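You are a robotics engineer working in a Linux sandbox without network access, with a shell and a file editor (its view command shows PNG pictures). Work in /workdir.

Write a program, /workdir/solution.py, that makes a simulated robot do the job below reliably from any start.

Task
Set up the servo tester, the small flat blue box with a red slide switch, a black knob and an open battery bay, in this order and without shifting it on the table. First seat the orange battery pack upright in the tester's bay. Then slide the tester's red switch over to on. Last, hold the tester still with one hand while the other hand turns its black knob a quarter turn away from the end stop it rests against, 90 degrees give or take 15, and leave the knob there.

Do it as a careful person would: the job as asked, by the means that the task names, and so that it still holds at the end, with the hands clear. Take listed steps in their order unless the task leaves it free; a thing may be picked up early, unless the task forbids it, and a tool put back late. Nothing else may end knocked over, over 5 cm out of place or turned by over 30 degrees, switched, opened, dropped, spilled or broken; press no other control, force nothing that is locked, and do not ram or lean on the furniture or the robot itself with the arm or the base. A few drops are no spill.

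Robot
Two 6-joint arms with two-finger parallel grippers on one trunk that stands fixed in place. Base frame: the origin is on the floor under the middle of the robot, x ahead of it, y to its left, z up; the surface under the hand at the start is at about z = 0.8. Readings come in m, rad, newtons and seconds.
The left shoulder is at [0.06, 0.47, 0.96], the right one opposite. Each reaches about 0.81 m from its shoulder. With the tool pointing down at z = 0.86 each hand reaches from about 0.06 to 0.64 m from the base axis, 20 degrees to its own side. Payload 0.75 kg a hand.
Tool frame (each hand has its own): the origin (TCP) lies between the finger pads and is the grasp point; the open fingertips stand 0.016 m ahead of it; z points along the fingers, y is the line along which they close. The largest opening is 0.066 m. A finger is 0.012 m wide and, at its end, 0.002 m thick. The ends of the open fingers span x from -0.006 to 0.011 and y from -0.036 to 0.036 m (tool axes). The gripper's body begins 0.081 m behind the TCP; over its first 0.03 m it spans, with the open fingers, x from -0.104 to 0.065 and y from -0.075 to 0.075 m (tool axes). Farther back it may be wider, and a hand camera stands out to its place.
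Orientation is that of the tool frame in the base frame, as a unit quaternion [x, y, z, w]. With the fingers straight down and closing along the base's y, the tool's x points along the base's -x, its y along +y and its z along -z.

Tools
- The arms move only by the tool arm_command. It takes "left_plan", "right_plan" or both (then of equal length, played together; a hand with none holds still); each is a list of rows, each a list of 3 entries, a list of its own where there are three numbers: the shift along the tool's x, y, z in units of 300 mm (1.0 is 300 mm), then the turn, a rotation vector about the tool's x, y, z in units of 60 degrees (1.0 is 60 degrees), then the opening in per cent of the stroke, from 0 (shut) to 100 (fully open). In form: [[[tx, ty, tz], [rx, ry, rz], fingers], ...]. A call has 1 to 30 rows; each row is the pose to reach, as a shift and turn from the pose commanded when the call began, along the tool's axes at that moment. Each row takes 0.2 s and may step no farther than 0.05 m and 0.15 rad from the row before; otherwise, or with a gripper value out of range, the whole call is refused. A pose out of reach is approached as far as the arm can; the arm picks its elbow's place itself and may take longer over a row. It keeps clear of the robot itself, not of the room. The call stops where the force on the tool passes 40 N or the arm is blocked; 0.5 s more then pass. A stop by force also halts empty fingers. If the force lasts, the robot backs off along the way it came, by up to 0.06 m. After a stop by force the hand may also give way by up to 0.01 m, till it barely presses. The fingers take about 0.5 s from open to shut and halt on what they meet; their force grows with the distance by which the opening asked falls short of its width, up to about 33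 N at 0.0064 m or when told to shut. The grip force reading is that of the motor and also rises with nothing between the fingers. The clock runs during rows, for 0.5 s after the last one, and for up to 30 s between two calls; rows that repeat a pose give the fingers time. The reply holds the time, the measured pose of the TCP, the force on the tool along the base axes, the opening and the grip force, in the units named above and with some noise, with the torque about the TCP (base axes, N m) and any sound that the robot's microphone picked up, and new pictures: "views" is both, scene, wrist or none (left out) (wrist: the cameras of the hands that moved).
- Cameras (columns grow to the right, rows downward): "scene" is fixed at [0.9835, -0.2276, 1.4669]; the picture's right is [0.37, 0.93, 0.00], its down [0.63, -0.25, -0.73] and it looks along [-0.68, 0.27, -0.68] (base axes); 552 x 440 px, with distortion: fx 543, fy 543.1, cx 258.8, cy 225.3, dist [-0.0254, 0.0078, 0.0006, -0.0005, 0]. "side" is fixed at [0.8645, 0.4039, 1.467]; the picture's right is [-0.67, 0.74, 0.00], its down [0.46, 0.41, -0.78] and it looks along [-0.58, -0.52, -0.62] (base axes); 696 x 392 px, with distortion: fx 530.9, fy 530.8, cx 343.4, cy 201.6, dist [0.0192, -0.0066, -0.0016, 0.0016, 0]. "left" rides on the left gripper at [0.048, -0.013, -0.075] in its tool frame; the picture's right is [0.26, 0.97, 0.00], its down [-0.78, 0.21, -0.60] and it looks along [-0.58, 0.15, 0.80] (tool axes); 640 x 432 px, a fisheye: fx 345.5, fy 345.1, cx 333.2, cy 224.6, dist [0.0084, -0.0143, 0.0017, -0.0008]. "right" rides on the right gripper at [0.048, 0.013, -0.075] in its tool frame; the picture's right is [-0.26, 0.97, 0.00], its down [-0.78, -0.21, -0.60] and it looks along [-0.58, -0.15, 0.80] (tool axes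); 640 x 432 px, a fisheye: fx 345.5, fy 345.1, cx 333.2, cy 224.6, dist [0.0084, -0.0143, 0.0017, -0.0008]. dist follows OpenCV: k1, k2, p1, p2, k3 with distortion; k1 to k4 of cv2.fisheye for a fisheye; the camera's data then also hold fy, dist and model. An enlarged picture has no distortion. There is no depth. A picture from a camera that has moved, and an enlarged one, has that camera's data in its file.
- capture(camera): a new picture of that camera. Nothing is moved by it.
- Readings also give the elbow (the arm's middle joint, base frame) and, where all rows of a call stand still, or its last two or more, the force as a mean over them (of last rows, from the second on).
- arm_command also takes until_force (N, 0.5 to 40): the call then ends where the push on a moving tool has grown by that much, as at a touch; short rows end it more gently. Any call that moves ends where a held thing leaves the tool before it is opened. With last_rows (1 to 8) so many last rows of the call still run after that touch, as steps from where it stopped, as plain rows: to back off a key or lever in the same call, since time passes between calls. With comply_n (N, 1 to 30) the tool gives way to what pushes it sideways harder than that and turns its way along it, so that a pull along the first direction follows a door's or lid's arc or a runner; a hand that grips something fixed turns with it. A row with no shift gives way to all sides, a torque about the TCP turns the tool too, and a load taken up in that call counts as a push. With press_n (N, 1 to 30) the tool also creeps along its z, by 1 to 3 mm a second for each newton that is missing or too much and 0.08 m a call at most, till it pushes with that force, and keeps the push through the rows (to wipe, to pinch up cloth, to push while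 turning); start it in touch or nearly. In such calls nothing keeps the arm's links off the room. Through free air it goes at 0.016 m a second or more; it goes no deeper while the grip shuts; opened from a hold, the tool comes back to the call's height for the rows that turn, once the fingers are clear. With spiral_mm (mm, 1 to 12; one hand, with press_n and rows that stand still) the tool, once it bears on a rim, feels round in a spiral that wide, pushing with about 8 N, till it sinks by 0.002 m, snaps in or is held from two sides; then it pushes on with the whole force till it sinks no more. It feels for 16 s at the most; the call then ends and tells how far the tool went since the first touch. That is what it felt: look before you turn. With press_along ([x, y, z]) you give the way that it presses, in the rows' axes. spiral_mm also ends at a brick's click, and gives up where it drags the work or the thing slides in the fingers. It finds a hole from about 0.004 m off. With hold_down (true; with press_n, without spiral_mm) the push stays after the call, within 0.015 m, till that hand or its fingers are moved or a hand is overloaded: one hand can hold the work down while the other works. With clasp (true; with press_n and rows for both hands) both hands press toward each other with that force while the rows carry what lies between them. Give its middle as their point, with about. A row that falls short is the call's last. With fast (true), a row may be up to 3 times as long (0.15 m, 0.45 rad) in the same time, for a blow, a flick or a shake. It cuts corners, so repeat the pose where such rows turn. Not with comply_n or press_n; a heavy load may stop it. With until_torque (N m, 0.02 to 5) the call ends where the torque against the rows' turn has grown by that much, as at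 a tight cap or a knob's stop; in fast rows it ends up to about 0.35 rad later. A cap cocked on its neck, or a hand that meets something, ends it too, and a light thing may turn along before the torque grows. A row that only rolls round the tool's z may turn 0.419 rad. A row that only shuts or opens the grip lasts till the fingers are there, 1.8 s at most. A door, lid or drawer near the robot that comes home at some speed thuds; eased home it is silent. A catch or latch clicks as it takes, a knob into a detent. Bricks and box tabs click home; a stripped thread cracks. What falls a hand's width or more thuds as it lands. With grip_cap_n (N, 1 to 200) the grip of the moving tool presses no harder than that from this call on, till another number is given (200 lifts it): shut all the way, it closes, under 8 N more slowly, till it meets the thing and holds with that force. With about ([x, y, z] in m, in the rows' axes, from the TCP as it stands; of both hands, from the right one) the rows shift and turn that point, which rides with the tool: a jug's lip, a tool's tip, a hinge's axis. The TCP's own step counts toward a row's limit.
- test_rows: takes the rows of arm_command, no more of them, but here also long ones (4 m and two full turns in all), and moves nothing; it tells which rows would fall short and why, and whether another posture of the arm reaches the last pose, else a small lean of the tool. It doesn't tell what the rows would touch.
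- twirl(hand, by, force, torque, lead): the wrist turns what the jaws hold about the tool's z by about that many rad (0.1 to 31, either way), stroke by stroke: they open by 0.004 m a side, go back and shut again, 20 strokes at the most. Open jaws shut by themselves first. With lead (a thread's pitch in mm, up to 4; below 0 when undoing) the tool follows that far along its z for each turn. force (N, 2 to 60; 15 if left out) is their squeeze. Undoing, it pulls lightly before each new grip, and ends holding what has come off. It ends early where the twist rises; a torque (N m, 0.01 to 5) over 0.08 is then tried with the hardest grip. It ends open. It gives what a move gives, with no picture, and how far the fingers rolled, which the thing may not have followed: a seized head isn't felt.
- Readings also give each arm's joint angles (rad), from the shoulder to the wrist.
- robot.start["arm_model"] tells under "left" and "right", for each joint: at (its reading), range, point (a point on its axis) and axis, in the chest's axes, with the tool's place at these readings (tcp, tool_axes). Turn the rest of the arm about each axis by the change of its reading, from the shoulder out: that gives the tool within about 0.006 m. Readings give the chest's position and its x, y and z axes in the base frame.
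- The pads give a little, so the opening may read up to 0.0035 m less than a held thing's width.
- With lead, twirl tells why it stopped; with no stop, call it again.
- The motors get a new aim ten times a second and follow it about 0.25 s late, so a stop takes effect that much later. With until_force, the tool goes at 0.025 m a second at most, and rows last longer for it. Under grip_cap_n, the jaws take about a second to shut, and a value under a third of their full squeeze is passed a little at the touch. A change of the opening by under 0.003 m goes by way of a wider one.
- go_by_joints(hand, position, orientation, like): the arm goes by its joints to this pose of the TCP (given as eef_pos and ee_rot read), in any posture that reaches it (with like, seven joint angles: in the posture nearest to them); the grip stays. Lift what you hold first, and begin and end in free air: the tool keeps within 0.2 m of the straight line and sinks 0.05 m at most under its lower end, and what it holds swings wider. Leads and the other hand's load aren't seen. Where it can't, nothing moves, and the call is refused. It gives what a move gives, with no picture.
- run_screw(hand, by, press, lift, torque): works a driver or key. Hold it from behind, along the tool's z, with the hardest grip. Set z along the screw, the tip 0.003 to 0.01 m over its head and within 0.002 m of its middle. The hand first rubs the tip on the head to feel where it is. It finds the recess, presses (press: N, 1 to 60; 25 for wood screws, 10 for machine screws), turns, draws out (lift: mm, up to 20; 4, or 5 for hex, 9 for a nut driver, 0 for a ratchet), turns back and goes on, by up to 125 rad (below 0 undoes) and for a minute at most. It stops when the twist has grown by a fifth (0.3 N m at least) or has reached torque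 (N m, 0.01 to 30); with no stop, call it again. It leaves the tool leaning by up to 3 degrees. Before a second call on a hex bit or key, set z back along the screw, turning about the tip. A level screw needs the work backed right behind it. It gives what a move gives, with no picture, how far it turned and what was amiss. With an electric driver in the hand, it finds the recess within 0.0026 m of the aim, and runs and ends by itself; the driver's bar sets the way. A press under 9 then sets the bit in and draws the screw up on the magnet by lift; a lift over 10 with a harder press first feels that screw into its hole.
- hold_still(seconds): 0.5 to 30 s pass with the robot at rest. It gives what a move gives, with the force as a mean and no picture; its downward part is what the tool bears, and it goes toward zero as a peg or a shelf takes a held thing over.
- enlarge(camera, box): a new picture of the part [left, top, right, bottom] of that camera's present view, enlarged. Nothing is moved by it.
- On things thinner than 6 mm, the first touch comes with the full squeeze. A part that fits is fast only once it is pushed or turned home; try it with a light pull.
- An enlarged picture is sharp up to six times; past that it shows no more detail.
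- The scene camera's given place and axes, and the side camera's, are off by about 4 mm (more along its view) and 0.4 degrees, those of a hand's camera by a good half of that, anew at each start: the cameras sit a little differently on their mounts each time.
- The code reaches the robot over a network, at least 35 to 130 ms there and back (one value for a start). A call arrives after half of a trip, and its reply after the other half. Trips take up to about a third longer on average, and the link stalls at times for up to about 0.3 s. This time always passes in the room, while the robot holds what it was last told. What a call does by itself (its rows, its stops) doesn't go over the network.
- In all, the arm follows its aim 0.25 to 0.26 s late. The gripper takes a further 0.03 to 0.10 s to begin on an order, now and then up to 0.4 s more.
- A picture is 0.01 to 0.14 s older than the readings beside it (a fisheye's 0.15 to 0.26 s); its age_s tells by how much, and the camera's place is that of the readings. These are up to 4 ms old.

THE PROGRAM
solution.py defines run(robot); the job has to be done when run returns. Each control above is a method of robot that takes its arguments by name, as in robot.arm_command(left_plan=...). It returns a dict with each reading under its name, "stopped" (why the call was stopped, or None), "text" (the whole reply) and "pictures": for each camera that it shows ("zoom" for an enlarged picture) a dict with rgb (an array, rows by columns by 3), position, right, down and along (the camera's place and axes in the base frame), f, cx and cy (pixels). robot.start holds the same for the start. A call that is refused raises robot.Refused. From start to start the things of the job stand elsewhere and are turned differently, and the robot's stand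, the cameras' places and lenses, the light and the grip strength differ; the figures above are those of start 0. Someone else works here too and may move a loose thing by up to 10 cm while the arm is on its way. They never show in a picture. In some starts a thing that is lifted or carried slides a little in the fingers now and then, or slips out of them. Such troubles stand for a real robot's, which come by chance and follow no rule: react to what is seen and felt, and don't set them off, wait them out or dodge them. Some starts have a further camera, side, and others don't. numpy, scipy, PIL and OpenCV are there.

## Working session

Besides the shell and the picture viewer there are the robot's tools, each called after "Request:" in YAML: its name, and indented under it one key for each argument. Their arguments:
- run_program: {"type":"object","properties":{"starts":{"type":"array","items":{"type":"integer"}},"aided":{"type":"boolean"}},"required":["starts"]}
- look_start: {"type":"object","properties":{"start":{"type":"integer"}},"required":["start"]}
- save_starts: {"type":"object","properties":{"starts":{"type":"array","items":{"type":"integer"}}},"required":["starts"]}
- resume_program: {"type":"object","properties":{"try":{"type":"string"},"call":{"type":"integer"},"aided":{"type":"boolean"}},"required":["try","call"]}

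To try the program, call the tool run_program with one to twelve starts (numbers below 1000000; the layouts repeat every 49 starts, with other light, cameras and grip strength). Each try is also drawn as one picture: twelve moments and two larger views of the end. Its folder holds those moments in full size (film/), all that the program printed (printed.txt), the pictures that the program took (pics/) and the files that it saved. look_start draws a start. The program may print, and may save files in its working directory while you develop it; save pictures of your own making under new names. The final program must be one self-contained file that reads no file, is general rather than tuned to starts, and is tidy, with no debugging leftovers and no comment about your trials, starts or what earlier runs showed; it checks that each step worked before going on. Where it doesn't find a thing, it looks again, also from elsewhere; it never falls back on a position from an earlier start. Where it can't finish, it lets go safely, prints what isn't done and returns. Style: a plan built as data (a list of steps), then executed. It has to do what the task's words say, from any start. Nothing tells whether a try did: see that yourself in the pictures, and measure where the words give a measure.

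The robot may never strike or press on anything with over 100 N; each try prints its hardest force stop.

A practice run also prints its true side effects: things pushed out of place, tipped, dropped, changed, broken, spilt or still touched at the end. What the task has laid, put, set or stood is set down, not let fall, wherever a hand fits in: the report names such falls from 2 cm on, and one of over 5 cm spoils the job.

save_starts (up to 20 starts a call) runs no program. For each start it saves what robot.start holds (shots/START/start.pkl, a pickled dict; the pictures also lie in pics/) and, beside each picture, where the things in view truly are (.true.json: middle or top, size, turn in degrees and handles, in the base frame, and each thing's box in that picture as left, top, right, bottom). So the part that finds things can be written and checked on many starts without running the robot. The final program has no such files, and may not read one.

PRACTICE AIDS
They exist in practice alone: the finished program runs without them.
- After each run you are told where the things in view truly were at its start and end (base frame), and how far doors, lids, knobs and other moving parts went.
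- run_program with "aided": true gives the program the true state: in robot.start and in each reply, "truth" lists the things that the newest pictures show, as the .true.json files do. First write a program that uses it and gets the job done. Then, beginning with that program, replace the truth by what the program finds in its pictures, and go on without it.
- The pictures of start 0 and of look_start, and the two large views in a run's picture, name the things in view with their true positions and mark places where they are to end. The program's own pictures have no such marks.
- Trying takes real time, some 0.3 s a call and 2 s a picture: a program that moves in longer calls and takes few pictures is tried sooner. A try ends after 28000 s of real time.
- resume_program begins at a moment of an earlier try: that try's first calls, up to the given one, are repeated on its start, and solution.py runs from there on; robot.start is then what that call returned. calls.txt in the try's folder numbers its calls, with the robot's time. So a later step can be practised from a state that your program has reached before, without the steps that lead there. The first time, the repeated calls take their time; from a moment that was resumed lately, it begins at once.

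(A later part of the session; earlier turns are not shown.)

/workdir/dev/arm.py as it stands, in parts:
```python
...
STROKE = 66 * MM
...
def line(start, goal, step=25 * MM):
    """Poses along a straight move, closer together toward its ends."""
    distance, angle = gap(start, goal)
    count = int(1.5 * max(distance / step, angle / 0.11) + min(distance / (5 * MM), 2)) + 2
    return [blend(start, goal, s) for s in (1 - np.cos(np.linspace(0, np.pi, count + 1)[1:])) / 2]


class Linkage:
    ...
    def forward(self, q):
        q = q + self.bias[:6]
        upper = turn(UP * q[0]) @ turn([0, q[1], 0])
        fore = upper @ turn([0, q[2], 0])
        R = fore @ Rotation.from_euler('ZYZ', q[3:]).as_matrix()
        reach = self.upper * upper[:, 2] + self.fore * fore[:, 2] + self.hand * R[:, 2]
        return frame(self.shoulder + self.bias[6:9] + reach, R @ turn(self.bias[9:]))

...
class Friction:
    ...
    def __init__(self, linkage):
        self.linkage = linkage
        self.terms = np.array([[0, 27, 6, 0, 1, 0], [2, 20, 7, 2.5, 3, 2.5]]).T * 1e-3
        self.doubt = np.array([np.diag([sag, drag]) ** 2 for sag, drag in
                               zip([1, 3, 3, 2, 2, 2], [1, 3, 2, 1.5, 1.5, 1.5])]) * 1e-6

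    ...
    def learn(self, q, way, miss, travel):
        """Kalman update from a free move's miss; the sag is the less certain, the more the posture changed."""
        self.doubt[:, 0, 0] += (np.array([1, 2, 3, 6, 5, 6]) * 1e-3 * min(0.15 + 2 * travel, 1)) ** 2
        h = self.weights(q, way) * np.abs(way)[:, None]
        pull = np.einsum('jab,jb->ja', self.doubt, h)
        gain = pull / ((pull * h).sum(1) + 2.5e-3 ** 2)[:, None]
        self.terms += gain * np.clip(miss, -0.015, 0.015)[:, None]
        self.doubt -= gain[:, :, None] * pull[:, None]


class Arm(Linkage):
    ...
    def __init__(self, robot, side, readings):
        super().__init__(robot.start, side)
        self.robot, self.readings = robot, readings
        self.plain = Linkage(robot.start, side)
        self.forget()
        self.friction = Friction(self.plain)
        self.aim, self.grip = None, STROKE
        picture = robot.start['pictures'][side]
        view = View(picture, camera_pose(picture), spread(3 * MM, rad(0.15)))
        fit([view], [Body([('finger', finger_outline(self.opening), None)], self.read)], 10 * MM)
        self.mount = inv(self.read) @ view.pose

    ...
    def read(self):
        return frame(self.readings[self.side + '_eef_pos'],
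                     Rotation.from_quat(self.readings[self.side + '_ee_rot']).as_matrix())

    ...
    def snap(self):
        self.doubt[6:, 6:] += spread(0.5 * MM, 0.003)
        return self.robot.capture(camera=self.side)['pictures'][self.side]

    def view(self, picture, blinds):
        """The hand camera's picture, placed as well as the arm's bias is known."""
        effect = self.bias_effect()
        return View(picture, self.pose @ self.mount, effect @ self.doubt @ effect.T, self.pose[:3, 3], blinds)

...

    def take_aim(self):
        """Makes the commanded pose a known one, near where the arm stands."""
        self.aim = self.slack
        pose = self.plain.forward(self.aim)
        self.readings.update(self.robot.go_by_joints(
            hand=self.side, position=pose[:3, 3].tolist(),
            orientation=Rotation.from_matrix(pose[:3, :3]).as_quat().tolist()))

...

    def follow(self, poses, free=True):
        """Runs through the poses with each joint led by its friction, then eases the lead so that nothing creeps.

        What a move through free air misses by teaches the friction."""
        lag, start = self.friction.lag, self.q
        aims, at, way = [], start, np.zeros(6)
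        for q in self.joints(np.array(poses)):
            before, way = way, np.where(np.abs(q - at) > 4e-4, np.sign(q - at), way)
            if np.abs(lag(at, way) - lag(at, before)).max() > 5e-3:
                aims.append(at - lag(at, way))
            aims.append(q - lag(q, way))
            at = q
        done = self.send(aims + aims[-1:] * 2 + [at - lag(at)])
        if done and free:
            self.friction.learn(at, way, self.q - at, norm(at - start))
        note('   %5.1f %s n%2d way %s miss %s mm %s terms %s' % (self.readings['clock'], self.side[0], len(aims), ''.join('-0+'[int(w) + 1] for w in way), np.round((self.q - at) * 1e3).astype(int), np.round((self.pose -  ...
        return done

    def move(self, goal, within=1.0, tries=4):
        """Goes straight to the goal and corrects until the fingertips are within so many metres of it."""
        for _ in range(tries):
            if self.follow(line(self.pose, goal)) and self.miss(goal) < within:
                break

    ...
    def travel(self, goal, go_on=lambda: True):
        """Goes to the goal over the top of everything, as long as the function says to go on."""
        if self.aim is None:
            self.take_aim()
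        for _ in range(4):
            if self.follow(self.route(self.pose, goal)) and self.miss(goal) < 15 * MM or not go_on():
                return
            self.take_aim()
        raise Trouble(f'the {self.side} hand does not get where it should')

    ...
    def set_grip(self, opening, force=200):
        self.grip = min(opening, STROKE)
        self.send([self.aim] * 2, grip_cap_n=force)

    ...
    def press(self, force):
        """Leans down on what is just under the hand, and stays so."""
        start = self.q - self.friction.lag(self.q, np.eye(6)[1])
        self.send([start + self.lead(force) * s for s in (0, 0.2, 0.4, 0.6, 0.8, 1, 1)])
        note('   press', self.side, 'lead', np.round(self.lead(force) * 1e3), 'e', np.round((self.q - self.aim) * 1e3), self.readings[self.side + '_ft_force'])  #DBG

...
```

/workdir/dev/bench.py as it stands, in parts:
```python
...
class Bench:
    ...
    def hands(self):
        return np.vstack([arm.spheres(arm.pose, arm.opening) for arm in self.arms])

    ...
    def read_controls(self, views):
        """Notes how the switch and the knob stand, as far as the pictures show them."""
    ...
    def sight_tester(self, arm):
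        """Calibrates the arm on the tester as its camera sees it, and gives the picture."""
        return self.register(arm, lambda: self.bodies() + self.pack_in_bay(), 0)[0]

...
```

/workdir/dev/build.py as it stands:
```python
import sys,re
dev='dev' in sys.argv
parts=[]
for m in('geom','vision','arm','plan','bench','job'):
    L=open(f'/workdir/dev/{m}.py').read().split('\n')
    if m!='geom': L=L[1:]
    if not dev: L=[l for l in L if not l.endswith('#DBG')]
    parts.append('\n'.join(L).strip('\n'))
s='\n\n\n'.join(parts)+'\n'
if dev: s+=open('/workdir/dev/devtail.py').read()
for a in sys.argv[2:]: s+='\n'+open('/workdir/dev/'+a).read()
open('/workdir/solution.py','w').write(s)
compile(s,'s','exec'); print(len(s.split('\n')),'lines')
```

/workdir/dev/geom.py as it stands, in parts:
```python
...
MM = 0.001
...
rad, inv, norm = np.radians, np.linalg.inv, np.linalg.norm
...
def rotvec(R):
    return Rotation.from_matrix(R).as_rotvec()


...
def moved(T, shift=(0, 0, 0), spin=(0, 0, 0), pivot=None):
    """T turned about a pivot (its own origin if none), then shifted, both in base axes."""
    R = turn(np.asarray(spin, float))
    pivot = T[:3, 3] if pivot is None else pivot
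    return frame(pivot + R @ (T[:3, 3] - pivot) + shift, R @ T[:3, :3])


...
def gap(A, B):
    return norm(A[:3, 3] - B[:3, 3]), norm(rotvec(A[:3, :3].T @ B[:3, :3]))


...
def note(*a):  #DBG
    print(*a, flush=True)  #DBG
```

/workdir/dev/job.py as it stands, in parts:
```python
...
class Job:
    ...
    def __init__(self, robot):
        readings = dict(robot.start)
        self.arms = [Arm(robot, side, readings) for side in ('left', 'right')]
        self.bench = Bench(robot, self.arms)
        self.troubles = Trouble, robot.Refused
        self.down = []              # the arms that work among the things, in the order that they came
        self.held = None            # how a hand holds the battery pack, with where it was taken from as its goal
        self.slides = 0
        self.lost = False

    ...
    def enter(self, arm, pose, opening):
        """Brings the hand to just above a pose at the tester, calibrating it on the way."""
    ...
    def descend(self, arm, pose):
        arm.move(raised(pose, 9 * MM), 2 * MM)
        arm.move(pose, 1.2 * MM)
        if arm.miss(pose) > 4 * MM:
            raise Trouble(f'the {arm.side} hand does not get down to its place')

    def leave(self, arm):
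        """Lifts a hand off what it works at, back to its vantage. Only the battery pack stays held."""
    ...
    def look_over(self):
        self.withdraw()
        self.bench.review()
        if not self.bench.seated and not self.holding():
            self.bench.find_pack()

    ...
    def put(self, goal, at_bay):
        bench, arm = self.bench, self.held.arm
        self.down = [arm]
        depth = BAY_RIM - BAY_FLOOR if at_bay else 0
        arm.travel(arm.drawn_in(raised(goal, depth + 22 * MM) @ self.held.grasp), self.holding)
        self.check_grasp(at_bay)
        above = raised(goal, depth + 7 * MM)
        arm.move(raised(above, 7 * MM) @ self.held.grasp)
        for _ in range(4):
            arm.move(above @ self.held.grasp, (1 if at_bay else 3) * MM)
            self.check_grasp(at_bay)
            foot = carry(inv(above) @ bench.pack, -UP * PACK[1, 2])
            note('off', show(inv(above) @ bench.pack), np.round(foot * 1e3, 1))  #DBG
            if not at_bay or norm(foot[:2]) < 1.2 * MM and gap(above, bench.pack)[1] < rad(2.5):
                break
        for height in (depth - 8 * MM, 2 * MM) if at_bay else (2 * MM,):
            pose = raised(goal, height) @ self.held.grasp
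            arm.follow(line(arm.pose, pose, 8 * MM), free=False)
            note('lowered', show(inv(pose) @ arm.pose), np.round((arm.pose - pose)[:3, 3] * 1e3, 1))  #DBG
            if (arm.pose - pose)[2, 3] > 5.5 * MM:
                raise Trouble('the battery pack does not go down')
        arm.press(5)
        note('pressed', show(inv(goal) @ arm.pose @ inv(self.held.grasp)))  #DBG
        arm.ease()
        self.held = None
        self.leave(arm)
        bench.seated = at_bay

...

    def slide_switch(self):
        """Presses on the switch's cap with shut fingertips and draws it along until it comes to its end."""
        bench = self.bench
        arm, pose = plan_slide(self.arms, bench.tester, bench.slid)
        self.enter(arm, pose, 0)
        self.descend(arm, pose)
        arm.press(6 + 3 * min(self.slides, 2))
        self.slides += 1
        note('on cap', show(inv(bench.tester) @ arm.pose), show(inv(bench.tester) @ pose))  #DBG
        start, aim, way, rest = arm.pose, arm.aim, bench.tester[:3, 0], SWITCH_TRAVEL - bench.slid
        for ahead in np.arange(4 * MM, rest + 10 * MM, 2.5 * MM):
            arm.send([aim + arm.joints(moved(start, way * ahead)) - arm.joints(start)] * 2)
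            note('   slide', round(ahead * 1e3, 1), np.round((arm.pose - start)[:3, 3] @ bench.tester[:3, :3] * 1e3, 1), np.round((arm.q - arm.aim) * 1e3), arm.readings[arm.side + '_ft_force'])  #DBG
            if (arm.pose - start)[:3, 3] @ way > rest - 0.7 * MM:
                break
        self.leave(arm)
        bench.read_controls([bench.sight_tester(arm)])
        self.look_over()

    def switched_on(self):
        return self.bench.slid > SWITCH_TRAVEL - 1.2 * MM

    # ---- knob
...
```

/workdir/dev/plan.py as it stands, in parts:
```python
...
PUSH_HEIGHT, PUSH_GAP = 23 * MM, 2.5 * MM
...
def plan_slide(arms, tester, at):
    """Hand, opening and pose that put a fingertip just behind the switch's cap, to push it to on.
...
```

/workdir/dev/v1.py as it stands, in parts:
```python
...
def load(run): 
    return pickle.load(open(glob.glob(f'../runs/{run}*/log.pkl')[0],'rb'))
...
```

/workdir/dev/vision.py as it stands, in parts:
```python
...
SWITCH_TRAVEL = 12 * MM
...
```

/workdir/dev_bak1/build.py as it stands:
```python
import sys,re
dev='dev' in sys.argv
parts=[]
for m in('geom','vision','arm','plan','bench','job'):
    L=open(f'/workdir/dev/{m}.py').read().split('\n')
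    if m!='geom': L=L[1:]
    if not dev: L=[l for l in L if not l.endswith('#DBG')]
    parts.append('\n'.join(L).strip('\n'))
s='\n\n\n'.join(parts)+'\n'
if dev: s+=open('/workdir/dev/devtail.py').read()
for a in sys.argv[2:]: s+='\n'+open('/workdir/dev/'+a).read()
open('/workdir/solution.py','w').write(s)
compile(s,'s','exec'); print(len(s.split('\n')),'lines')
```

```bash
cd /workdir; grep -n -B6 -A14 '!!' runs/010_start1/printed.txt | cut -c1-330 | head -60
```

```text
96-   148.4 l n 5 way 0+---+ miss [ 0  6 -4  1  0 -4] mm [ 0.3  0.  -2.6] terms [[0, 2], [22, 17], [6, 7], [5, 3], [5, 3], [-1, 2]]
97-   150.4 l n 4 way 0++--+ miss [ 0  2  1  1 -1 -3] mm [ 0.1  0.5 -1.7] terms [[0, 2], [22, 17], [6, 7], [5, 3], [4, 3], [-2, 2]]
98-   press left lead [-0. 60. 35. 26. 18. -0.] e [  0. -54. -22. -29. -12.  -0.] [20.3, -16.2, 24.1]
99-on cap [-38.3 -24.9 48.0 | -157.3 20.5 69.7] [-39.7 -25.7 50.8 | -157.5 21.3 70.1]
100-   slide 4.0 [ 3.1  1.2 -0.1] [ -2. -51. -29. -24. -10.  -5.] [20.6, -15.5, 25.7]
101-   TEXT ['stops so far: 1, the hardest at 40 N', 'stopped in row 2 (left hand): the force on the tool passed its limit at 40 N (the readings are from after the stop); the commanded pose is now the measured one']
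102:   !! left stopped in row 2 (left hand): the force on the tool passed its limit at 40 N (the readings are from after the stop); the commanded pose is now the measured one []
103-   slide 6.5 [ 8.   1.5 -4.3] [0. 0. 0. 0. 0. 0.] [-11.9, 10.1, 0.0]
104-   TEXT ['stops so far: 1, the hardest at 40 N']
105-   slide 9.0 [ 12.6   2.3 -12.2] [ -3. -41. -19.  -5.  -8. -12.] [9.2, -5.2, 12.8]
106-   TEXT ['stops so far: 1, the hardest at 40 N']
107-   TEXT ['stops so far: 1, the hardest at 40 N']
108-   161.6 l n18 way +-+-++ miss [ -1 -26  -9 -10  -2   8] mm [ 2.8 -2.9 19.9] terms [[0, 2], [16, 16], [0, 7], [-3, 3], [3, 3], [5, 2]]
109-sight left ['0.52', '0.52'] [-0.4 -0.   0.1 -0.   0.3 -0.1] surprise 3 sd [0.6 0.6 0.5] pack [-0.0 0.0 0.0 | 0.0 -0.0 -0.0]
110-controls None []
111-   TEXT ['stops so far: 1, the hardest at 40 N']
112-   167.5 l n19 way +-+++- miss [  1 -24  17  -7 -24  -7] mm [-1.3 -0.6  2.3] terms [[0, 2], [9, 16], [10, 7], [-9, 3], [-10, 3], [-2, 2]]
113-inspect [[282, 360], [302, 328]] [-1.2 -0.8 0.0 | 0.0 -0.0 -0.7]
114-seated? [[29, 48], [45, 48]] [1.4 -1.0 0.1 | 0.5 0.2 0.2]
115-controls 0.0 [159.8 160. ]
116-   TRUTH ry pack ([0.49, -0.043, 0.858], 118.0, 0);  switch 0.0;  tester ([0.491, -0.001, 0.822], 118.0, 0); er knob -70.0
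```

```bash
cd /workdir/dev; python3 - <<'E'
s=open('arm.py').read()
a=s.index('    def take_aim'); b=s.index('    def follow')
new='''    def commanded(self):
        """The joint angles last commanded. At first and after a stop, a move to where the arm stands settles them."""
        if self.aim is None:
            self.aim = self.slack
            pose = self.plain.forward(self.aim)
            self.readings.update(self.robot.go_by_joints(
                hand=self.side, position=pose[:3, 3].tolist(), like=list(self.readings[self.side + '_joint angles']),
                orientation=Rotation.from_matrix(pose[:3, :3]).as_quat().tolist()))
        return self.aim

    def send(self, aims, **options):
        """Commands the joint angles one after the other; tells whether all went through without a stop."""
        rows, at = [], self.commanded()
        for aim in aims:
            distance, angle = gap(self.plain.forward(at), self.plain.forward(aim))
            count = int(max(distance / 0.046, angle / 0.138, np.abs(aim - at).max() / 0.2)) + 1
            rows += [at + (aim - at) * (k + 1) / count for k in range(count)]
            at = aim
        for batch in np.array_split(rows, (len(rows) + 29) // 30):
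            steps = [inv(self.plain.forward(self.aim)) @ self.plain.forward(aim) for aim in batch]
            plan = [[(D[:3, 3] / 0.3).tolist(), (rotvec(D[:3, :3]) / rad(60)).tolist(), 100 * self.grip / STROKE]
                    for D in steps]
            reply = self.robot.arm_command(**{self.side + '_plan': plan}, **options)
            self.readings.update(reply)
            if reply['stopped'] or 'reach' in reply['text']: note('   !!', self.side, reply['stopped'], [l for l in reply['text'].split('\\n') if 'reach' in l])  #DBG
            self.aim = None if reply['stopped'] else batch[-1]
            if reply['stopped']:
                return False
        return True

'''
s=s[:a]+new+s[b:]
s=s.replace('''        if self.aim is None:
            self.take_aim()
        for _ in range(4):''','''        for _ in range(4):''').replace('''                return
            self.take_aim()
''','''                return
            self.aim = None
''').replace("self.send([self.aim] * 2, grip_cap_n=force)","self.send([self.commanded()] * 2, grip_cap_n=force)")
s=s.replace("np.round((self.q - self.aim) * 1e3), self.readings","np.round((self.q - self.commanded()) * 1e3), self.readings")
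s=s.replace('''        self.terms = np.array([[0, 27, 6, 0, 1, 0], [2, 20, 7, 2.5, 3, 2.5]]).T * 1e-3
''','''        self.terms = np.array([[0, 27, 6, 0, 1, 0], [2, 20, 7, 2.5, 3, 2.5]]).T * 1e-3
        self.bounds = self.terms + np.multiply.outer([-1, 1], self.terms * [0, 0.6] + [0.014, 0.001])
''').replace('''        self.terms += gain * np.clip(miss, -0.015, 0.015)[:, None]
''','''        self.terms = np.clip(self.terms + gain * np.clip(miss, -0.015, 0.015)[:, None], *self.bounds)
''')
open('arm.py','w').write(s)

s=open('job.py').read()
a=s.index('    def slide_switch'); b=s.index('    def switched_on')
new='''    def slide_switch(self):
        """Pushes the switch's cap along with a fingertip, a few millimetres at a time, until it is at its end."""
        bench, before = self.bench, self.bench.slid
        arm, opening, pose = plan_slide(self.arms, bench.tester, before)
        self.enter(arm, pose, opening)
        self.descend(arm, pose)
        way, ahead = bench.tester[:3, 0], 0.0
        for _ in range(9):
            step = np.clip(SWITCH_TRAVEL - bench.slid, 1.5 * MM, 5 * MM)
            arm.follow(line(arm.pose, moved(pose, way * (ahead + step))), free=False)
            if 'click' in str(arm.readings.pop('heard', None)):
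                bench.slid = SWITCH_TRAVEL - MM
            bench.read_controls([bench.sight_tester(arm)])
            ahead = (arm.pose - pose)[:3, 3] @ way
            note('   pushed', np.round((arm.pose - pose)[:3, 3] @ bench.tester[:3, :3] * 1e3, 1))  #DBG
            if bench.slid > SWITCH_TRAVEL - 0.7 * MM or ahead > SWITCH_TRAVEL - before + 4 * PUSH_GAP:
                break
        arm.move(moved(arm.pose, -way * PUSH_GAP))
        self.leave(arm)
        self.look_over()

'''
s=s[:a]+new+s[b:]
s=s.replace("        self.slides = 0\n","")
open('job.py','w').write(s)
E
grep -n "heard" -r ../runs/010_start0/printed.txt | head; python3 - <<'E'
import pickle
D=pickle.load(open('/workdir/runs/012_start8/log.pkl','rb'))
print([(n,r.get('heard','-')) for n,k,r in D['log']][-30:]); print(type(D['start']['left_joint angles']))
E
```

```text
54:   TEXT ['heard: click']
[('capture', '-'), ('arm_command', '-'), ('enlarge', '-'), ('enlarge', '-'), ('capture', '-'), ('arm_command', '-'), ('enlarge', '-'), ('enlarge', '-'), ('capture', '-'), ('arm_command', '-'), ('enlarge', '-'), ('enlarge', '-'), ('capture', '-'), ('arm_command', 'click'), ('enlarge', '-'), ('enlarge', '-'), ('capture', '-'), ('arm_command', '-'), ('enlarge', '-'), ('enlarge', '-'), ('capture', '-'), ('arm_command', '-'), ('enlarge', '-'), ('enlarge', '-'), ('capture', '-'), ('arm_command', '-'), ('arm_command', '-'), ('arm_command', '-'), ('enlarge', '-'), ('enlarge', '-')]
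<class 'list'>
```

```bash
cd /workdir/dev; python3 - <<'E'
s=open('arm.py').read()
s=s.replace("""            self.aim = None if reply['stopped'] else batch[-1]
""","""            self.aim = None if reply['stopped'] else batch[-1]
            self.heard = str(reply.get('heard'))
""").replace("self.aim, self.grip = None, STROKE","self.aim, self.grip, self.heard = None, STROKE, ''")
open('arm.py','w').write(s)
s=open('job.py').read()
s=s.replace("""            if 'click' in str(arm.readings.pop('heard', None)):""","""            if 'click' in arm.heard:""")
s=s.replace("""            bench.read_controls([bench.sight_tester(arm)])
            ahead""","""            bench.read_controls([arm.view(arm.snap(), bench.hands())])
            ahead""")
open('job.py','w').write(s)
E
python3 build.py dev
```

```text
1596 lines
```

Request:
run_program:
  starts: [1,15,11,7]
  aided: true

```text
start 1: the program ran to its end; ended at 203 s after 118 calls; force stops 0; side effects: none; picture: runs/013_start1/film.png
truly, at the start (base frame, m): battery pack middle [0.42, 0.229, 0.836], turned 168.0 degrees; servo tester bay top [0.489, -0.044, 0.822], turned 119.0 degrees; servo tester switch middle [0.533, -0.029, 0.825], slid to 0.0 (shut 0.0, open 0.012); servo tester middle [0.49, 0.0, 0.822], turned 119.0 degrees; servo tester knob middle [0.489, 0.038, 0.826], turned to -70.0 degrees (shut -70.0, open 70.0); extension lead plug middle [0.474, -0.009, 0.825], turned 119.0 degrees
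truly, at the end (base frame, m): battery pack middle [0.49, -0.044, 0.858], turned 120.0 degrees; servo tester bay top [0.489, -0.044, 0.822], turned 119.0 degrees; servo tester switch middle [0.527, -0.018, 0.825], slid to 0.012 (shut 0.0, open 0.012); servo tester middle [0.49, 0.0, 0.822], turned 119.0 degrees; servo tester knob middle [0.489, 0.039, 0.826], turned to 20.2 degrees (shut -70.0, open 70.0); extension lead plug middle [0.474, -0.009, 0.825], turned 119.0 degrees
truly, parts that move: servo tester switch slides from 0 (shut) to 12 (open) mm: 0 at the start, 0 to 12 on the way, 12 at the end; servo tester knob turns from -70 (shut) to 70 (open) degrees: -70 at the start, -70 to 20.2 on the way, 20.2 at the end; servo tester bay contact slides from 0 (shut) to 2 (open) mm: -0 at the start, -0 to 2.1 on the way, 2 at the end; throttle knob turns from -60 (shut) to 60 (open) degrees: -60 at the start, -60 to -60 on the way, -60 at the end; thrust stand arming switch slides from 0 (shut) to 12 (open) mm: 0 at the start, 0 to 0 on the way, 0 at the end; port aileron turns from -18 (shut) to 18 (open) degrees: 0 at the start, 0 to 0 on the way, 0 at the end; second folding propeller half turns from 0 (shut) to 85 (open) degrees: -0 at the start, -0 to -0 on the way, -0 at the end
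 2.9] surprise 4 sd [0.4 0.5 0.8] pack [0.0 0.0 0.0 | -0.0 0.0 -0.0]
   152.7 l n11 way ++---+ miss [ 0 -5  9 -1 -6 -3] mm [-1.4  0.2  0. ] terms [[0, 2], [17, 17], [9, 8], [-8, 5], [0, 4], [5, 3]]
sight left ['0.41', '0.41'] [ 0.5 -0.   0.1 -0.1 -0.1  0. ] surprise 1 sd [0.3 0.2 0.3] pack [0.0 0.0 0.0 | -0.0 0.0 -0.0]
   155.2 l n 6 way 0+-+-- miss [ 0  7 -8  7  6 -3] mm [ 1.6  0.4 -1.5] terms [[0, 2], [20, 16], [6, 7], [-4, 4], [3, 4], [3, 3]]
   157.2 l n 4 way 0+++-- miss [ 1  0 -1  8  2  0] mm [1.1 0.6 0.9] terms [[0, 2], [20, 16], [6, 8], [-1, 4], [4, 4], [3, 3]]
   159.0 l n 3 way 00+--0 miss [ 2 -1 -1  0 -1  3] mm [1.1 0.4 1. ] terms [[0, 2], [20, 16], [6, 8], [-1, 4], [4, 4], [3, 3]]
   160.8 l n 3 way -++00- miss [ 2 -1  1  0 -4 10] mm [1.  0.3 0.9] terms [[0, 2], [19, 16], [6, 8], [-1, 4], [4, 4], [7, 3]]
   162.7 l n 3 way -+00+- miss [ 3 -2  2  5 -5  0] mm [1.4 0.6 0.9] terms [[1, 2], [19, 16], [6, 8], [-1, 4], [1, 4], [7, 3]]
knob gripped 0.0239 [-1.1 1.0 -0.1 | 0.1 -0.3 -0.4]
   171.0 l n26 way ++-+++ miss [-3 -3  1 -1 -4 -1] mm [-0.3 -1.7  2. ] terms [[1, 2], [19, 16], [6, 8], [-1, 4], [1, 4], [7, 3]]
   181.4 l n33 way -+-++- miss [ 0  7 -4 -6  7 -6] mm [-0.6  0.5 -3.7] terms [[1, 2], [22, 16], [3, 7], [-6, 4], [7, 4], [2, 3]]
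inspect [[111, 140], [207, 236]] [-0.1 0.4 0.0 | 0.0 -0.0 -0.3]
sight left ['0.46', '0.46'] [ 0.  -0.   0.1 -0.  -0.  -0.1] surprise 0 sd [0.2 0.2 0.3] pack [0.0 -0.0 0.0 | 0.0 0.0 0.0]
controls 11.7 [69.8 69.3]
turned 90.40911373264143 holder [1.6 -3.4 2.8 | 0.1 0.4 0.7]
   TRUTH ry pack ([0.49, -0.044, 0.858], 120.0, 0);  switch 0.012;  tester ([0.49, 0.0, 0.822], 119.0, 0); er knob 20.2
   187.3 l n16 way --+++- miss [-1  3  1  4 -4  0] mm [-0.2 -0.7 -1.4] terms [[0, 2], [24, 17], [4, 7], [-3, 4], [4, 4], [1, 3]]
   192.0 l n18 way +-+-++ miss [ 4  4 -3 -1  0  7] mm [ 1.3  0.6 -0.1] terms [[1, 2], [25, 17], [2, 7], [-3, 4], [4, 4], [7, 3]]
   197.6 r n16 way --+++- miss [ -1   6 -15  -4   4   3] mm [2.9 0.6 1.6] terms [[-1, 1], [28, 19], [-5, 5], [-8, 3], [9, 1], [3, 1]]
   202.9 r n20 way --+-+- miss [ 6 -9 16  5 -8 -1] mm [-3.7  1.6 -2.3] terms [[1, 1], [24, 19], [5, 5], [-4, 3], [2, 1], [3, 1]]
inspect [[284, 364], [307, 330]] [0.0 0.1 0.0 | 0.0 -0.0 -0.0]
seated? [[27, 48], [43, 48]] [-0.4 -0.4 0.2 | 0.2 0.0 0.8]
controls 11.8 [69.8 69.9]
   TRUTH ry pack ([0.49, -0.044, 0.858], 120.0, 0);  switch 0.012;  tester ([0.49, 0.0, 0.822], 119.0, 0); er knob 20.2
All steps are done.
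calls 118 pictures 49 clock 202.9

start 15: the program ran to its end; ended at 274 s after 155 calls; force stops 0; side effects: none; picture: runs/013_start15/film.png
truly, at the start (base frame, m): battery pack middle [0.339, 0.264, 0.836], turned -92.0 degrees; servo tester bay top [0.54, -0.119, 0.822], turned 138.0 degrees; servo tester switch middle [0.576, -0.09, 0.825], slid to 0.0 (shut 0.0, open 0.012); servo tester middle [0.526, -0.077, 0.822], turned 138.0 degrees; servo tester knob middle [0.513, -0.041, 0.826], turned to -70.0 degrees (shut -70.0, open 70.0); servo extension lead middle [0.677, -0.024, 0.814]
truly, at the end (base frame, m): battery pack middle [0.538, -0.118, 0.858], turned -42.0 degrees; servo tester bay top [0.539, -0.118, 0.822], turned 137.0 degrees; servo tester switch middle [0.567, -0.082, 0.825], slid to 0.012 (shut 0.0, open 0.012); servo tester middle [0.526, -0.076, 0.822], turned 137.0 degrees; servo tester knob middle [0.513, -0.04, 0.826], turned to 19.8 degrees (shut -70.0, open 70.0); extension lead plug middle [0.514, -0.09, 0.825], turned 137.0 degrees; hex driver middle [0.654, -0.58, 0.804], turned 164.0 degrees
truly, parts that move: servo tester switch slides from 0 (shut) to 12 (open) mm: 0 at the start, 0 to 12 on the way, 12 at the end; servo tester knob turns from -70 (shut) to 70 (open) degrees: -70 at the start, -70 to 19.8 on the way, 19.8 at the end; servo tester bay contact slides from 0 (shut) to 2 (open) mm: -0 at the start, -0 to 2.1 on the way, 2 at the end; throttle knob turns from -60 (shut) to 60 (open) degrees: -60 at the start, -60 to -60 on the way, -60 at the end; second table drawer unit drawer slides from 0 (shut) to 445 (open) mm: 0 at the start, 0 to 0 on the way, 0 at the end;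 port aileron turns from -18 (shut) to 18 (open) degrees: 0 at the start, 0 to 0 on the way, 0 at the end; second folding propeller half turns from 0 (shut) to 85 (open) degrees: -0 at the start, -0 to -0 on the way, -0 at the end
8 -0.1 -0.3 | 0.1 -0.0 -0.2]
   225.2 l n14 way ++--++ miss [0 1 2 3 5 6] mm [-1.   1.1 -2.2] terms [[0, 2], [24, 19], [9, 9], [-1, 2], [2, 3], [1, 2]]
   232.3 l n22 way -+-++- miss [ 0  0  0 -4 -1 -3] mm [-0.4 -0.4 -0.2] terms [[0, 2], [24, 19], [10, 9], [-4, 2], [2, 3], [-2, 2]]
inspect [[139, 210], [196, 258]] [0.3 0.0 0.0 | 0.0 -0.0 -0.4]
sight left ['0.65', '0.65'] [ 0.3 -0.1 -0.1 -0.1 -0.  -0. ] surprise 0 sd [0.2 0.2 0.1] pack [0.0 0.0 0.0 | 0.0 -0.0 0.0]
controls 11.8 [114.8 113.1]
turned 45.97201193577542 holder [2.3 -2.1 1.8 | -0.2 0.1 0.8]
   TRUTH ry pack ([0.537, -0.118, 0.858], -42.0, 0);  switch 0.012;  tester ([0.526, -0.077, 0.822], 138.0, 0); er knob -24.3
   235.5 l n 5 way 0+++-- miss [ 1  2  3  6 -4  2] mm [ 0.7  0.6 -1.7] terms [[0, 2], [25, 19], [11, 9], [-1, 2], [-1, 2], [-1, 2]]
   237.5 l n 4 way -+++-- miss [ 1  2 -6 -4  9  6] mm [0.3 0.6 0.1] terms [[0, 2], [25, 19], [9, 9], [-2, 2], [3, 3], [2, 2]]
knob gripped 0.0225 [-2.2 0.1 -1.0 | -0.0 0.1 -0.1]
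   243.2 l n14 way ++--++ miss [-1 -2  7  9  0 -3] mm [-1.   1.3 -2. ] terms [[0, 2], [25, 19], [9, 9], [-2, 2], [3, 3], [2, 2]]
   250.1 l n21 way -+-++- miss [ 2 -2  2 -1 -5 -1] mm [1.1 0.2 0.9] terms [[1, 2], [24, 19], [10, 10], [-3, 2], [-1, 3], [1, 2]]
inspect [[138, 210], [200, 254]] [0.2 -0.2 -0.0 | -0.0 -0.0 -0.2]
sight left ['0.63', '0.63'] [-0.4  0.1 -0.1 -0.   0.  -0. ] surprise 1 sd [0.2 0.2 0.2] pack [0.0 0.0 0.0 | 0.0 0.0 0.0]
controls 11.8 [69.7 68.7]
turned 90.78499207893566 holder [2.4 -2.1 2.1 | -0.1 0.2 0.6]
   TRUTH ry pack ([0.537, -0.118, 0.858], -42.0, 0);  switch 0.012;  tester ([0.526, -0.076, 0.822], 137.0, 0); er knob 19.8
   256.6 l n17 way --+++- miss [ 1 -4 -2  1  0 -2] mm [0.8 0.  3. ] terms [[1, 2], [22, 19], [9, 10], [-3, 2], [-1, 3], [-1, 2]]
   262.3 l n19 way +-+-++ miss [-4  4 -3  2  2 -5] mm [ 0.2 -0.9 -0.4] terms [[0, 2], [24, 19], [7, 10], [-1, 2], [1, 3], [-5, 2]]
   268.2 r n18 way --+-+- miss [ 4  0  4  0 -3 -3] mm [-1.5  1.9 -1.4] terms [[-2, 3], [25, 19], [5, 5], [-3, 3], [1, 4], [-2, 3]]
   273.8 r n20 way +-+-++ miss [-1  1 -3  5  3 -1] mm [-0.1  0.6  0.4] terms [[-2, 3], [25, 19], [3, 5], [2, 3], [3, 4], [-2, 3]]
inspect [[278, 332], [264, 366]] [0.0 -0.0 0.0 | -0.0 0.0 0.0]
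seated? [[44, 48], [36, 48]] [1.0 0.1 -0.1 | -0.9 0.2 0.5]
controls 11.8 [70.5 70. ]
   TRUTH ry pack ([0.538, -0.118, 0.858], -42.0, 0);  switch 0.012;  tester ([0.526, -0.076, 0.822], 137.0, 0); er knob 19.8
All steps are done.
calls 155 pictures 68 clock 273.8

start 11: the program ran to its end; ended at 252 s after 135 calls; force stops 0; side effects: none; picture: runs/013_start11/film.png
truly, at the start (base frame, m): battery pack middle [0.516, 0.184, 0.836], turned -98.0 degrees; servo tester bay top [0.594, -0.175, 0.822], turned 160.0 degrees; servo tester switch middle [0.617, -0.135, 0.825], slid to 0.0 (shut 0.0, open 0.012); servo tester middle [0.566, -0.141, 0.822], turned 160.0 degrees; servo tester knob middle [0.54, -0.112, 0.826], turned to -70.0 degrees (shut -70.0, open 70.0); extension lead plug middle [0.56, -0.158, 0.825], turned 160.0 degrees
truly, at the end (base frame, m): battery pack middle [0.596, -0.173, 0.858], turned 162.0 degrees; servo tester bay top [0.596, -0.173, 0.822], turned 161.0 degrees; servo tester switch middle [0.607, -0.128, 0.825], slid to 0.012 (shut 0.0, open 0.012); servo tester middle [0.567, -0.14, 0.822], turned 161.0 degrees; servo tester knob middle [0.541, -0.112, 0.826], turned to 18.8 degrees (shut -70.0, open 70.0); extension lead plug middle [0.561, -0.157, 0.825], turned 161.0 degrees
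truly, parts that move: servo tester switch slides from 0 (shut) to 12 (open) mm: 0 at the start, 0 to 12 on the way, 12 at the end; servo tester knob turns from -70 (shut) to 70 (open) degrees: -70 at the start, -70 to 18.8 on the way, 18.8 at the end; servo tester bay contact slides from 0 (shut) to 2 (open) mm: -0 at the start, -0 to 2.1 on the way, 2 at the end; thrust stand arming switch slides from 0 (shut) to 12 (open) mm: 0 at the start, 0 to 0 on the way, 0 at the end; throttle knob turns from -60 (shut) to 60 (open) degrees: -60 at the start, -60 to -60 on the way, -60 at the end; second folding propeller half turns from 0 (shut) to 85 (open) degrees: -0 at the start, -0 to -0 on the way, -0 at the end; port aileron turns from -18 (shut) to 18 (open) degrees: 0 at the start, 0 to 0 on the way, 0 at the end
.58'] [ 0.1  0.1 -0.1 -0.  -0.  -0. ] surprise 0 sd [0.2 0.2 0.3] pack [0.0 0.0 0.0 | -0.0 0.0 0.0]
controls 11.9 [114.2]
turned 45.74000478006001 holder [2.0 1.3 1.5 | 0.3 0.4 -0.8]
   TRUTH ry pack ([0.595, -0.174, 0.858], 161.0, 0);  switch 0.012;  tester ([0.566, -0.141, 0.822], 160.0, 0); er knob -24.4
   206.3 r n 5 way -+++-- miss [ 0  0 10 -1 -3  0] mm [-1.7 -1.4 -3.2] terms [[-1, 2], [26, 19], [6, 8], [0, 2], [3, 5], [-3, 3]]
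   208.4 r n 4 way 00-++0 miss [ 0  0 -5 -1  1  2] mm [0.9 0.5 1.6] terms [[-1, 2], [26, 19], [4, 8], [-1, 2], [4, 5], [-3, 3]]
   210.6 r n 5 way 0+++-- miss [-1 -2 -1 -1  0  7] mm [ 0.9 -0.2  1.6] terms [[-1, 2], [26, 19], [4, 8], [-1, 2], [3, 4], [0, 3]]
   212.6 r n 3 way 0+++0- miss [ 0 -3 -2 -1  3  2] mm [ 0.5 -0.1  2.4] terms [[-1, 2], [25, 19], [4, 8], [-2, 2], [3, 4], [1, 3]]
   214.4 r n 3 way 0+++-- miss [ 0 -5  3 -1 -1  0] mm [ 0.1 -0.2  1.9] terms [[-1, 2], [24, 19], [4, 8], [-2, 2], [3, 4], [1, 3]]
knob gripped 0.0246 [-0.5 -0.2 -2.1 | 0.0 -0.1 0.1]
   221.1 r n15 way ++--++ miss [ 0 -4  5  5 -5  0] mm [-0.7  0.6  0.5] terms [[-1, 2], [24, 19], [4, 8], [-2, 2], [3, 4], [1, 3]]
   228.3 r n22 way -+-++- miss [ 2  0  1 -1  2  2] mm [-1.4  0.7 -0.7] terms [[0, 3], [24, 19], [5, 8], [-3, 2], [4, 4], [3, 3]]
inspect [[155, 221], [174, 281]] [-0.6 -1.0 -0.0 | 0.0 0.0 0.8]
sight right ['0.59', '0.59'] [ 0.   0.1 -0.   0.  -0.   0. ] surprise 0 sd [0.2 0.2 0.3] pack [0.0 -0.0 0.0 | 0.0 0.0 0.0]
controls 11.9 [71.4]
turned 88.55558647647304 holder [2.0 1.2 1.5 | 0.4 0.4 -0.9]
   TRUTH ry pack ([0.596, -0.173, 0.858], 162.0, 0);  switch 0.012;  tester ([0.567, -0.14, 0.822], 161.0, 0); er knob 18.8
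   234.4 r n15 way --+++- miss [ 0 -1  6  4 -5 -7] mm [-0.7  0.5 -1.3] terms [[0, 3], [24, 19], [8, 8], [0, 2], [1, 4], [-2, 3]]
   239.5 r n19 way --+--- miss [ 0  1 -2  0  0 -3] mm [0.6 0.2 0.2] terms [[0, 3], [25, 19], [7, 8], [0, 2], [0, 4], [-4, 3]]
   245.6 l n18 way +-+-++ miss [-1 -8 -2  4 -3 -6] mm [ 0.9 -0.5  5.4] terms [[0, 2], [21, 17], [7, 5], [2, 3], [0, 3], [3, 1]]
   251.5 l n22 way +-+++- miss [-2 -3  1 -1  1  2] mm [-0.8 -0.5  0.6] terms [[0, 2], [20, 17], [8, 5], [1, 3], [0, 3], [5, 1]]
inspect [[290, 342], [253, 352]] [-0.0 0.0 -0.0 | 0.0 0.0 -0.0]
seated? [[42, 48], [32, 48]] [0.0 0.0 -0.1 | 0.8 -0.3 -0.1]
controls 11.9 [71.2 71.1]
   TRUTH ry pack ([0.596, -0.173, 0.858], 162.0, 0);  switch 0.012;  tester ([0.567, -0.14, 0.822], 161.0, 0); er knob 18.8
All steps are done.
calls 135 pictures 52 clock 251.5

start 7: the program ran to its end; ended at 182 s after 98 calls; force stops 0; side effects: none; picture: runs/013_start7/film.png
truly, at the start (base frame, m): battery pack middle [0.459, 0.14, 0.836], turned 125.0 degrees; servo tester bay top [0.501, -0.066, 0.822], turned -102.0 degrees; servo tester switch middle [0.458, -0.049, 0.825], slid to 0.0 (shut 0.0, open 0.012); servo tester middle [0.472, -0.099, 0.822], turned -102.0 degrees; servo tester knob middle [0.448, -0.129, 0.826], turned to -70.0 degrees (shut -70.0, open 70.0); extension lead plug middle [0.49, -0.103, 0.825], turned -102.0 degrees; banana plug middle [0.694, -0.121, 0.803], turned 107.0 degrees
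truly, at the end (base frame, m): battery pack middle [0.501, -0.066, 0.858], turned 78.0 degrees; servo tester bay top [0.501, -0.067, 0.822], turned -102.0 degrees; servo tester switch middle [0.455, -0.061, 0.825], slid to 0.012 (shut 0.0, open 0.012); servo tester middle [0.472, -0.099, 0.822], turned -102.0 degrees; servo tester knob middle [0.447, -0.129, 0.826], turned to 19.7 degrees (shut -70.0, open 70.0); extension lead plug middle [0.489, -0.103, 0.825], turned -102.0 degrees
truly, parts that move: servo tester switch slides from 0 (shut) to 12 (open) mm: 0 at the start, 0 to 12 on the way, 12 at the end; servo tester knob turns from -70 (shut) to 70 (open) degrees: -70 at the start, -70 to 19.7 on the way, 19.7 at the end; servo tester bay contact slides from 0 (shut) to 2 (open) mm: -0 at the start, -0 to 2.1 on the way, 2 at the end; throttle knob turns from -60 (shut) to 60 (open) degrees: -60 at the start, -60 to -60 on the way, -60 at the end; thrust stand arming switch slides from 0 (shut) to 12 (open) mm: 0 at the start, 0 to 0 on the way, 0 at the end
 lead [-0. 37. 22. 18.  2. -0.] e [ -0. -25. -13. -14.  -1.  -2.] [7.3, -5.6, 15.7]
holding [-66.1 -24.0 34.0 | -63.2 116.8 -12.3] [-65.2 -23.7 37.5 | -62.7 116.8 -12.0]
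   136.8 r n19 way ++++-- miss [ 2  0  1 -3 -1  2] mm [-0.3  0.2 -0.4] terms [[-1, 2], [26, 19], [4, 6], [0, 2], [0, 3], [-6, 2]]
sight right ['0.66', '0.66'] [-0.9 -0.6  0.2 -0.   0.4  0.1] surprise 1 sd [0.6 0.4 0.4] pack [0.0 0.0 0.0 | -0.0 0.0 0.0]
   140.2 r n10 way ++-+-+ miss [ 1  1 -4 -3  3  6] mm [0.2 0.4 0.6] terms [[-1, 2], [27, 19], [2, 6], [-2, 2], [2, 3], [-1, 2]]
sight right ['0.69', '0.69'] [ 0.3  0.5 -0.2 -0.  -0.   0. ] surprise 1 sd [0.2 0.1 0.2] pack [0.0 0.0 0.0 | -0.0 0.0 0.0]
   142.5 r n 5 way -+++-- miss [ 1 -1  2  2 -1  1] mm [-0.8  0.3 -0.1] terms [[-1, 2], [26, 19], [2, 6], [-1, 2], [2, 3], [-1, 2]]
   144.7 r n 5 way 0++0-- miss [ 1 -3  3 -1  0  1] mm [-0.9 -0.1  0.6] terms [[-1, 2], [26, 19], [3, 6], [-1, 2], [2, 3], [0, 2]]
knob gripped 0.0223 [-0.1 0.4 -0.7 | 0.1 -0.0 -0.0]
   152.4 r n25 way ++--++ miss [ 1 -1  2  0  0  0] mm [-0.8  0.2 -0.2] terms [[-1, 2], [26, 19], [3, 6], [-1, 2], [2, 3], [0, 2]]
   161.7 r n31 way -+-++- miss [0 2 0 3 2 0] mm [-0.9  0.3 -0.7] terms [[0, 2], [26, 19], [3, 6], [2, 2], [4, 3], [0, 2]]
inspect [[209, 268], [230, 257]] [0.1 -0.4 -0.0 | -0.0 -0.0 -0.3]
sight right ['0.70', '0.70'] [-0.1 -0.2 -0.1 -0.  -0.1  0. ] surprise 0 sd [0.2 0.1 0.2] pack [0.0 -0.0 0.0 | -0.0 -0.0 -0.0]
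controls 11.7 [70.2 70.6 70.6]
turned 89.26757249542366 holder [2.9 1.7 1.7 | -0.1 0.1 -0.8]
   TRUTH ry pack ([0.501, -0.066, 0.858], 78.0, 0);  switch 0.012;  tester ([0.472, -0.099, 0.822], -102.0, 0); er knob 19.7
   167.2 r n14 way ----+- miss [ 3  1  0 -5 -1  3] mm [-0.2  0.3 -0.8] terms [[0, 2], [27, 19], [3, 6], [-2, 2], [3, 3], [2, 2]]
   171.4 r n14 way --+-++ miss [ 1 -4  1  0  2 -3] mm [-0.8 -0.2  0.9] terms [[0, 2], [25, 19], [4, 6], [-2, 2], [4, 3], [0, 2]]
   176.9 l n18 way +-+-++ miss [ 0 -1  7  1 -4  0] mm [-0.6  1.3 -2.1] terms [[0, 2], [22, 19], [10, 8], [4, 2], [-1, 3], [0, 2]]
   182.3 l n21 way +-+++- miss [  4   5 -10  -7   9   4] mm [ 0.8 -0.4  1.5] terms [[1, 2], [24, 19], [4, 8], [-2, 2], [7, 3], [3, 2]]
inspect [[310, 367], [272, 324]] [0.0 -0.0 -0.0 | -0.0 0.0 0.0]
seated? [[33, 48], [44, 48]] [-0.8 0.4 -0.2 | -0.4 0.0 0.2]
controls 11.8 [70.3 70.5]
   TRUTH ry pack ([0.501, -0.066, 0.858], 78.0, 0);  switch 0.012;  tester ([0.472, -0.099, 0.822], -102.0, 0); er knob 19.7
All steps are done.
calls 98 pictures 38 clock 182.3
```

```bash
cd /workdir; grep -hE "^==|While|cost|pushed|!!|^off|pressed|^gripped|lowered" runs/013_start{1,15,11,7}/printed.txt | cut -c1-170; ls runs/013_start1
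```

```text
== find the tester and the battery pack
== seat the battery pack in the bay
carry cost 1.6 l tilt36 bank -0 bend1.97 lift0.39 > l tilt36 bank -0 bend0.80 lift1.01 width 0.022000000000000002 seat
gripped 0.0213 0.022000000000000002 [0.4 -0.3 0.4 | 0.1 0.1 0.0]
off [1.0 -0.2 0.6 | -0.0 0.2 -0.6] [  0.8  -0.3 -35.4]
lowered [6.0 0.9 5.7 | -0.0 0.6 0.1] [ 0.1  1.6 -8.1]
lowered [0.9 0.6 1.4 | -0.1 0.4 0.0] [ 0.6  0.2 -1.6]
pressed [0.2 1.2 0.0 | 0.2 0.3 0.0]
== slide the switch to on
slide cost 1.6 r tilt32 bank 22 bend0.72 lift1.10 0.066 z [ 0.38 -0.37 -0.85] tips [[-55.0, -30.0, 26.0], [6.0, -24.0, 51.0]] room 6
   pushed [ 3.8  0.  -2.5]
   pushed [ 8.5 -0.7  0.1]
   pushed [12.1 -0.3 -3.5]
   pushed [12.8 -0.3  1. ]
   pushed [12.8 -0.9 -2.2]
   pushed [13.2 -1.1  1.6]
   pushed [13.3 -0.9  0.9]
   pushed [13.3 -1.3  1.4]
   pushed [13.2 -3.3  3.9]
== turn the knob a quarter turn while holding the tester
turn cost 2.1 l tilt24 bank  0 bend0.98 lift0.97 -45 hold r tilt48 bank 29 bend0.94 lift1.08 [-56. -35.  25.]
While trying to turn the knob a quarter turn while holding the tester: the tester is not where it was.
== recover
== turn the knob a quarter turn while holding the tester
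turn cost 2.0 l tilt37 bank -8 bend1.19 lift0.91 -90 hold r tilt40 bank 39 bend0.88 lift1.08 [-57. -28.  23.]
== find the tester and the battery pack
== seat the battery pack in the bay
carry cost 2.4 l tilt 6 bank -0 bend1.89 lift0.33 > l tilt 6 bank  0 bend0.87 lift0.95 width 0.022 [0.36 0.  ]
gripped 0.0212 0.022 [0.2 -0.1 -0.0 | 0.2 -0.2 1.2]
off [2.6 1.1 -4.1 | -1.3 -0.9 -2.1] [  3.2   0.3 -40.1]
lowered [-0.2 -0.3 -1.1 | -0.1 -0.2 0.2] [-0.3 -0.2  1.1]
pressed [-0.3 0.0 3.0 | -0.2 0.3 -0.2]
== seat the battery pack in the bay
carry cost 0.3 r tilt18 bank  0 bend1.20 lift0.78 > r tilt18 bank -0 bend0.90 lift0.90 width 0.03400000000000001 seat
gripped 0.0335 0.03400000000000001 [-0.7 -0.7 -0.2 | 0.0 -0.4 -0.1]
off [0.0 0.6 -0.5 | 0.1 -0.3 -0.4] [  0.3   0.7 -36.4]
lowered [1.3 -0.6 -0.4 | 0.1 0.3 0.2] [-0.4 -1.4 -0.1]
lowered [-0.3 -0.1 -0.2 | 0.0 -0.1 -0.2] [0.3 0.1 0.3]
pressed [0.1 0.2 0.1 | 0.1 0.2 0.4]
== slide the switch to on
slide cost 2.1 r tilt28 bank -0 bend0.70 lift1.12 0.066 z [-0.41 -0.23 -0.88] tips [[-101.0, 30.0, 25.0], [-68.0, -27.0, 25.0]] room 8
   pushed [ 4.   0.4 -0.2]
   pushed [7.5 0.5 0.7]
   pushed [10.9  0.2  1. ]
   pushed [13.8 -0.1  1. ]
   pushed [14.8  0.   0.7]
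   pushed [15.9  0.7 -0.1]
   pushed [16.1  0.   0.7]
== turn the knob a quarter turn while holding the tester
turn cost 3.3 l tilt40 bank  0 bend0.75 lift1.16 -45 hold r tilt54 bank 53 bend0.74 lift1.22 [-58. -28.  23.]
While trying to turn the knob a quarter turn while holding the tester: the tester is not where it was.
== recover
== turn the knob a quarter turn while holding the tester
turn cost 3.2 l tilt40 bank  0 bend0.74 lift1.15 -45 hold r tilt48 bank 47 bend0.78 lift1.17 [-58. -28.  23.]
While trying to turn the knob a quarter turn while holding the tester: the tester is not where it was.
== recover
== turn the knob a quarter turn while holding the tester
turn cost 3.2 l tilt40 bank  0 bend0.74 lift1.15 -45 hold r tilt48 bank 47 bend0.78 lift1.17 [-58. -28.  23.]
== find the tester and the battery pack
== seat the battery pack in the bay
carry cost 2.8 l tilt 6 bank -0 bend1.01 lift0.87 > l tilt 6 bank  0 bend1.15 lift0.79 width 0.034 [0.36 0.06]
gripped 0.033 0.034 [-0.6 -0.2 2.0 | 0.1 0.1 -0.1]
off [-0.6 0.8 -0.7 | 0.2 0.2 0.2] [ -0.7   0.9 -36.7]
lowered [-0.1 0.1 1.3 | 0.1 0.1 0.1] [ 0.  -0.2 -1.3]
pressed [-0.3 0.2 -1.2 | 0.2 0.3 -0.2]
== seat the battery pack in the bay
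carry cost 0.8 r tilt30 bank  0 bend1.07 lift0.89 > r tilt30 bank -0 bend0.92 lift0.93 width 0.03400000000000001 seat
gripped 0.0328 0.03400000000000001 [-0.2 -0.6 0.3 | -0.3 -0.1 -0.1]
off [0.4 -0.1 0.8 | -0.4 -0.1 -0.3] [  0.5  -0.3 -35.2]
lowered [1.5 0.2 -0.5 | -0.1 0.3 -0.0] [-0.7 -1.4 -0.3]
lowered [1.3 -0.2 1.2 | -0.1 0.2 0.2] [-0.  -0.6 -1.7]
pressed [-0.0 -0.8 -0.1 | -0.2 0.3 -0.2]
== slide the switch to on
slide cost 1.7 r tilt28 bank  7 bend0.76 lift1.10 0.066 z [-0.34 -0.32 -0.88] tips [[-100.0, 29.0, 17.0], [-67.0, -28.0, 25.0]] room 5
   pushed [ 3.4  1.  -0.4]
   pushed [7.2 1.4 2.6]
   pushed [9.6 1.2 3.6]
   pushed [12.3  0.8  2.8]
   pushed [16.3 -0.3  3.5]
   pushed [17.6  0.6  0.8]
== turn the knob a quarter turn while holding the tester
turn cost 4.8 r tilt16 bank 16 bend0.83 lift1.04 -45 hold l tilt54 bank-31 bend0.76 lift1.21 [ 55. -37.  25.]
== find the tester and the battery pack
== seat the battery pack in the bay
carry cost 3.0 r tilt54 bank  0 bend0.66 lift1.22 > r tilt54 bank -0 bend1.10 lift0.95 width 0.034000000000000016 seat
gripped 0.0332 0.034000000000000016 [0.4 0.3 0.1 | -0.1 0.1 -0.2]
off [0.2 0.1 0.2 | 0.3 -0.3 -0.0] [  0.4   0.2 -35.8]
lowered [-0.0 -0.4 -0.0 | -0.0 -0.1 0.2] [ 0.   0.4 -0. ]
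lowered [-0.8 -0.1 0.6 | 0.0 -0.0 -0.0] [ 0.   0.1 -1. ]
pressed [0.2 -0.4 -0.5 | -0.2 0.1 -0.1]
== slide the switch to on
slide cost 0.2 r tilt16 bank  0 bend0.87 lift1.01 0 z [-0.16  0.23 -0.96] tips [[-65.0, -19.0, 24.0], [-65.0, -19.0, 24.0]] room 10
   pushed [5.1 1.2 0.8]
   pushed [9.9 0.2 1.4]
   pushed [13.8 -0.2  1.4]
   pushed [16.3 -0.5  0.2]
   pushed [16.6 -0.6 -0.1]
== turn the knob a quarter turn while holding the tester
turn cost 1.2 r tilt12 bank  0 bend1.25 lift0.80 -90 hold l tilt48 bank-29 bend1.05 lift1.03 [-55. -23.  25.]
calls.txt
film
film.png
log.pkl
pics
printed.txt
solution.py
```

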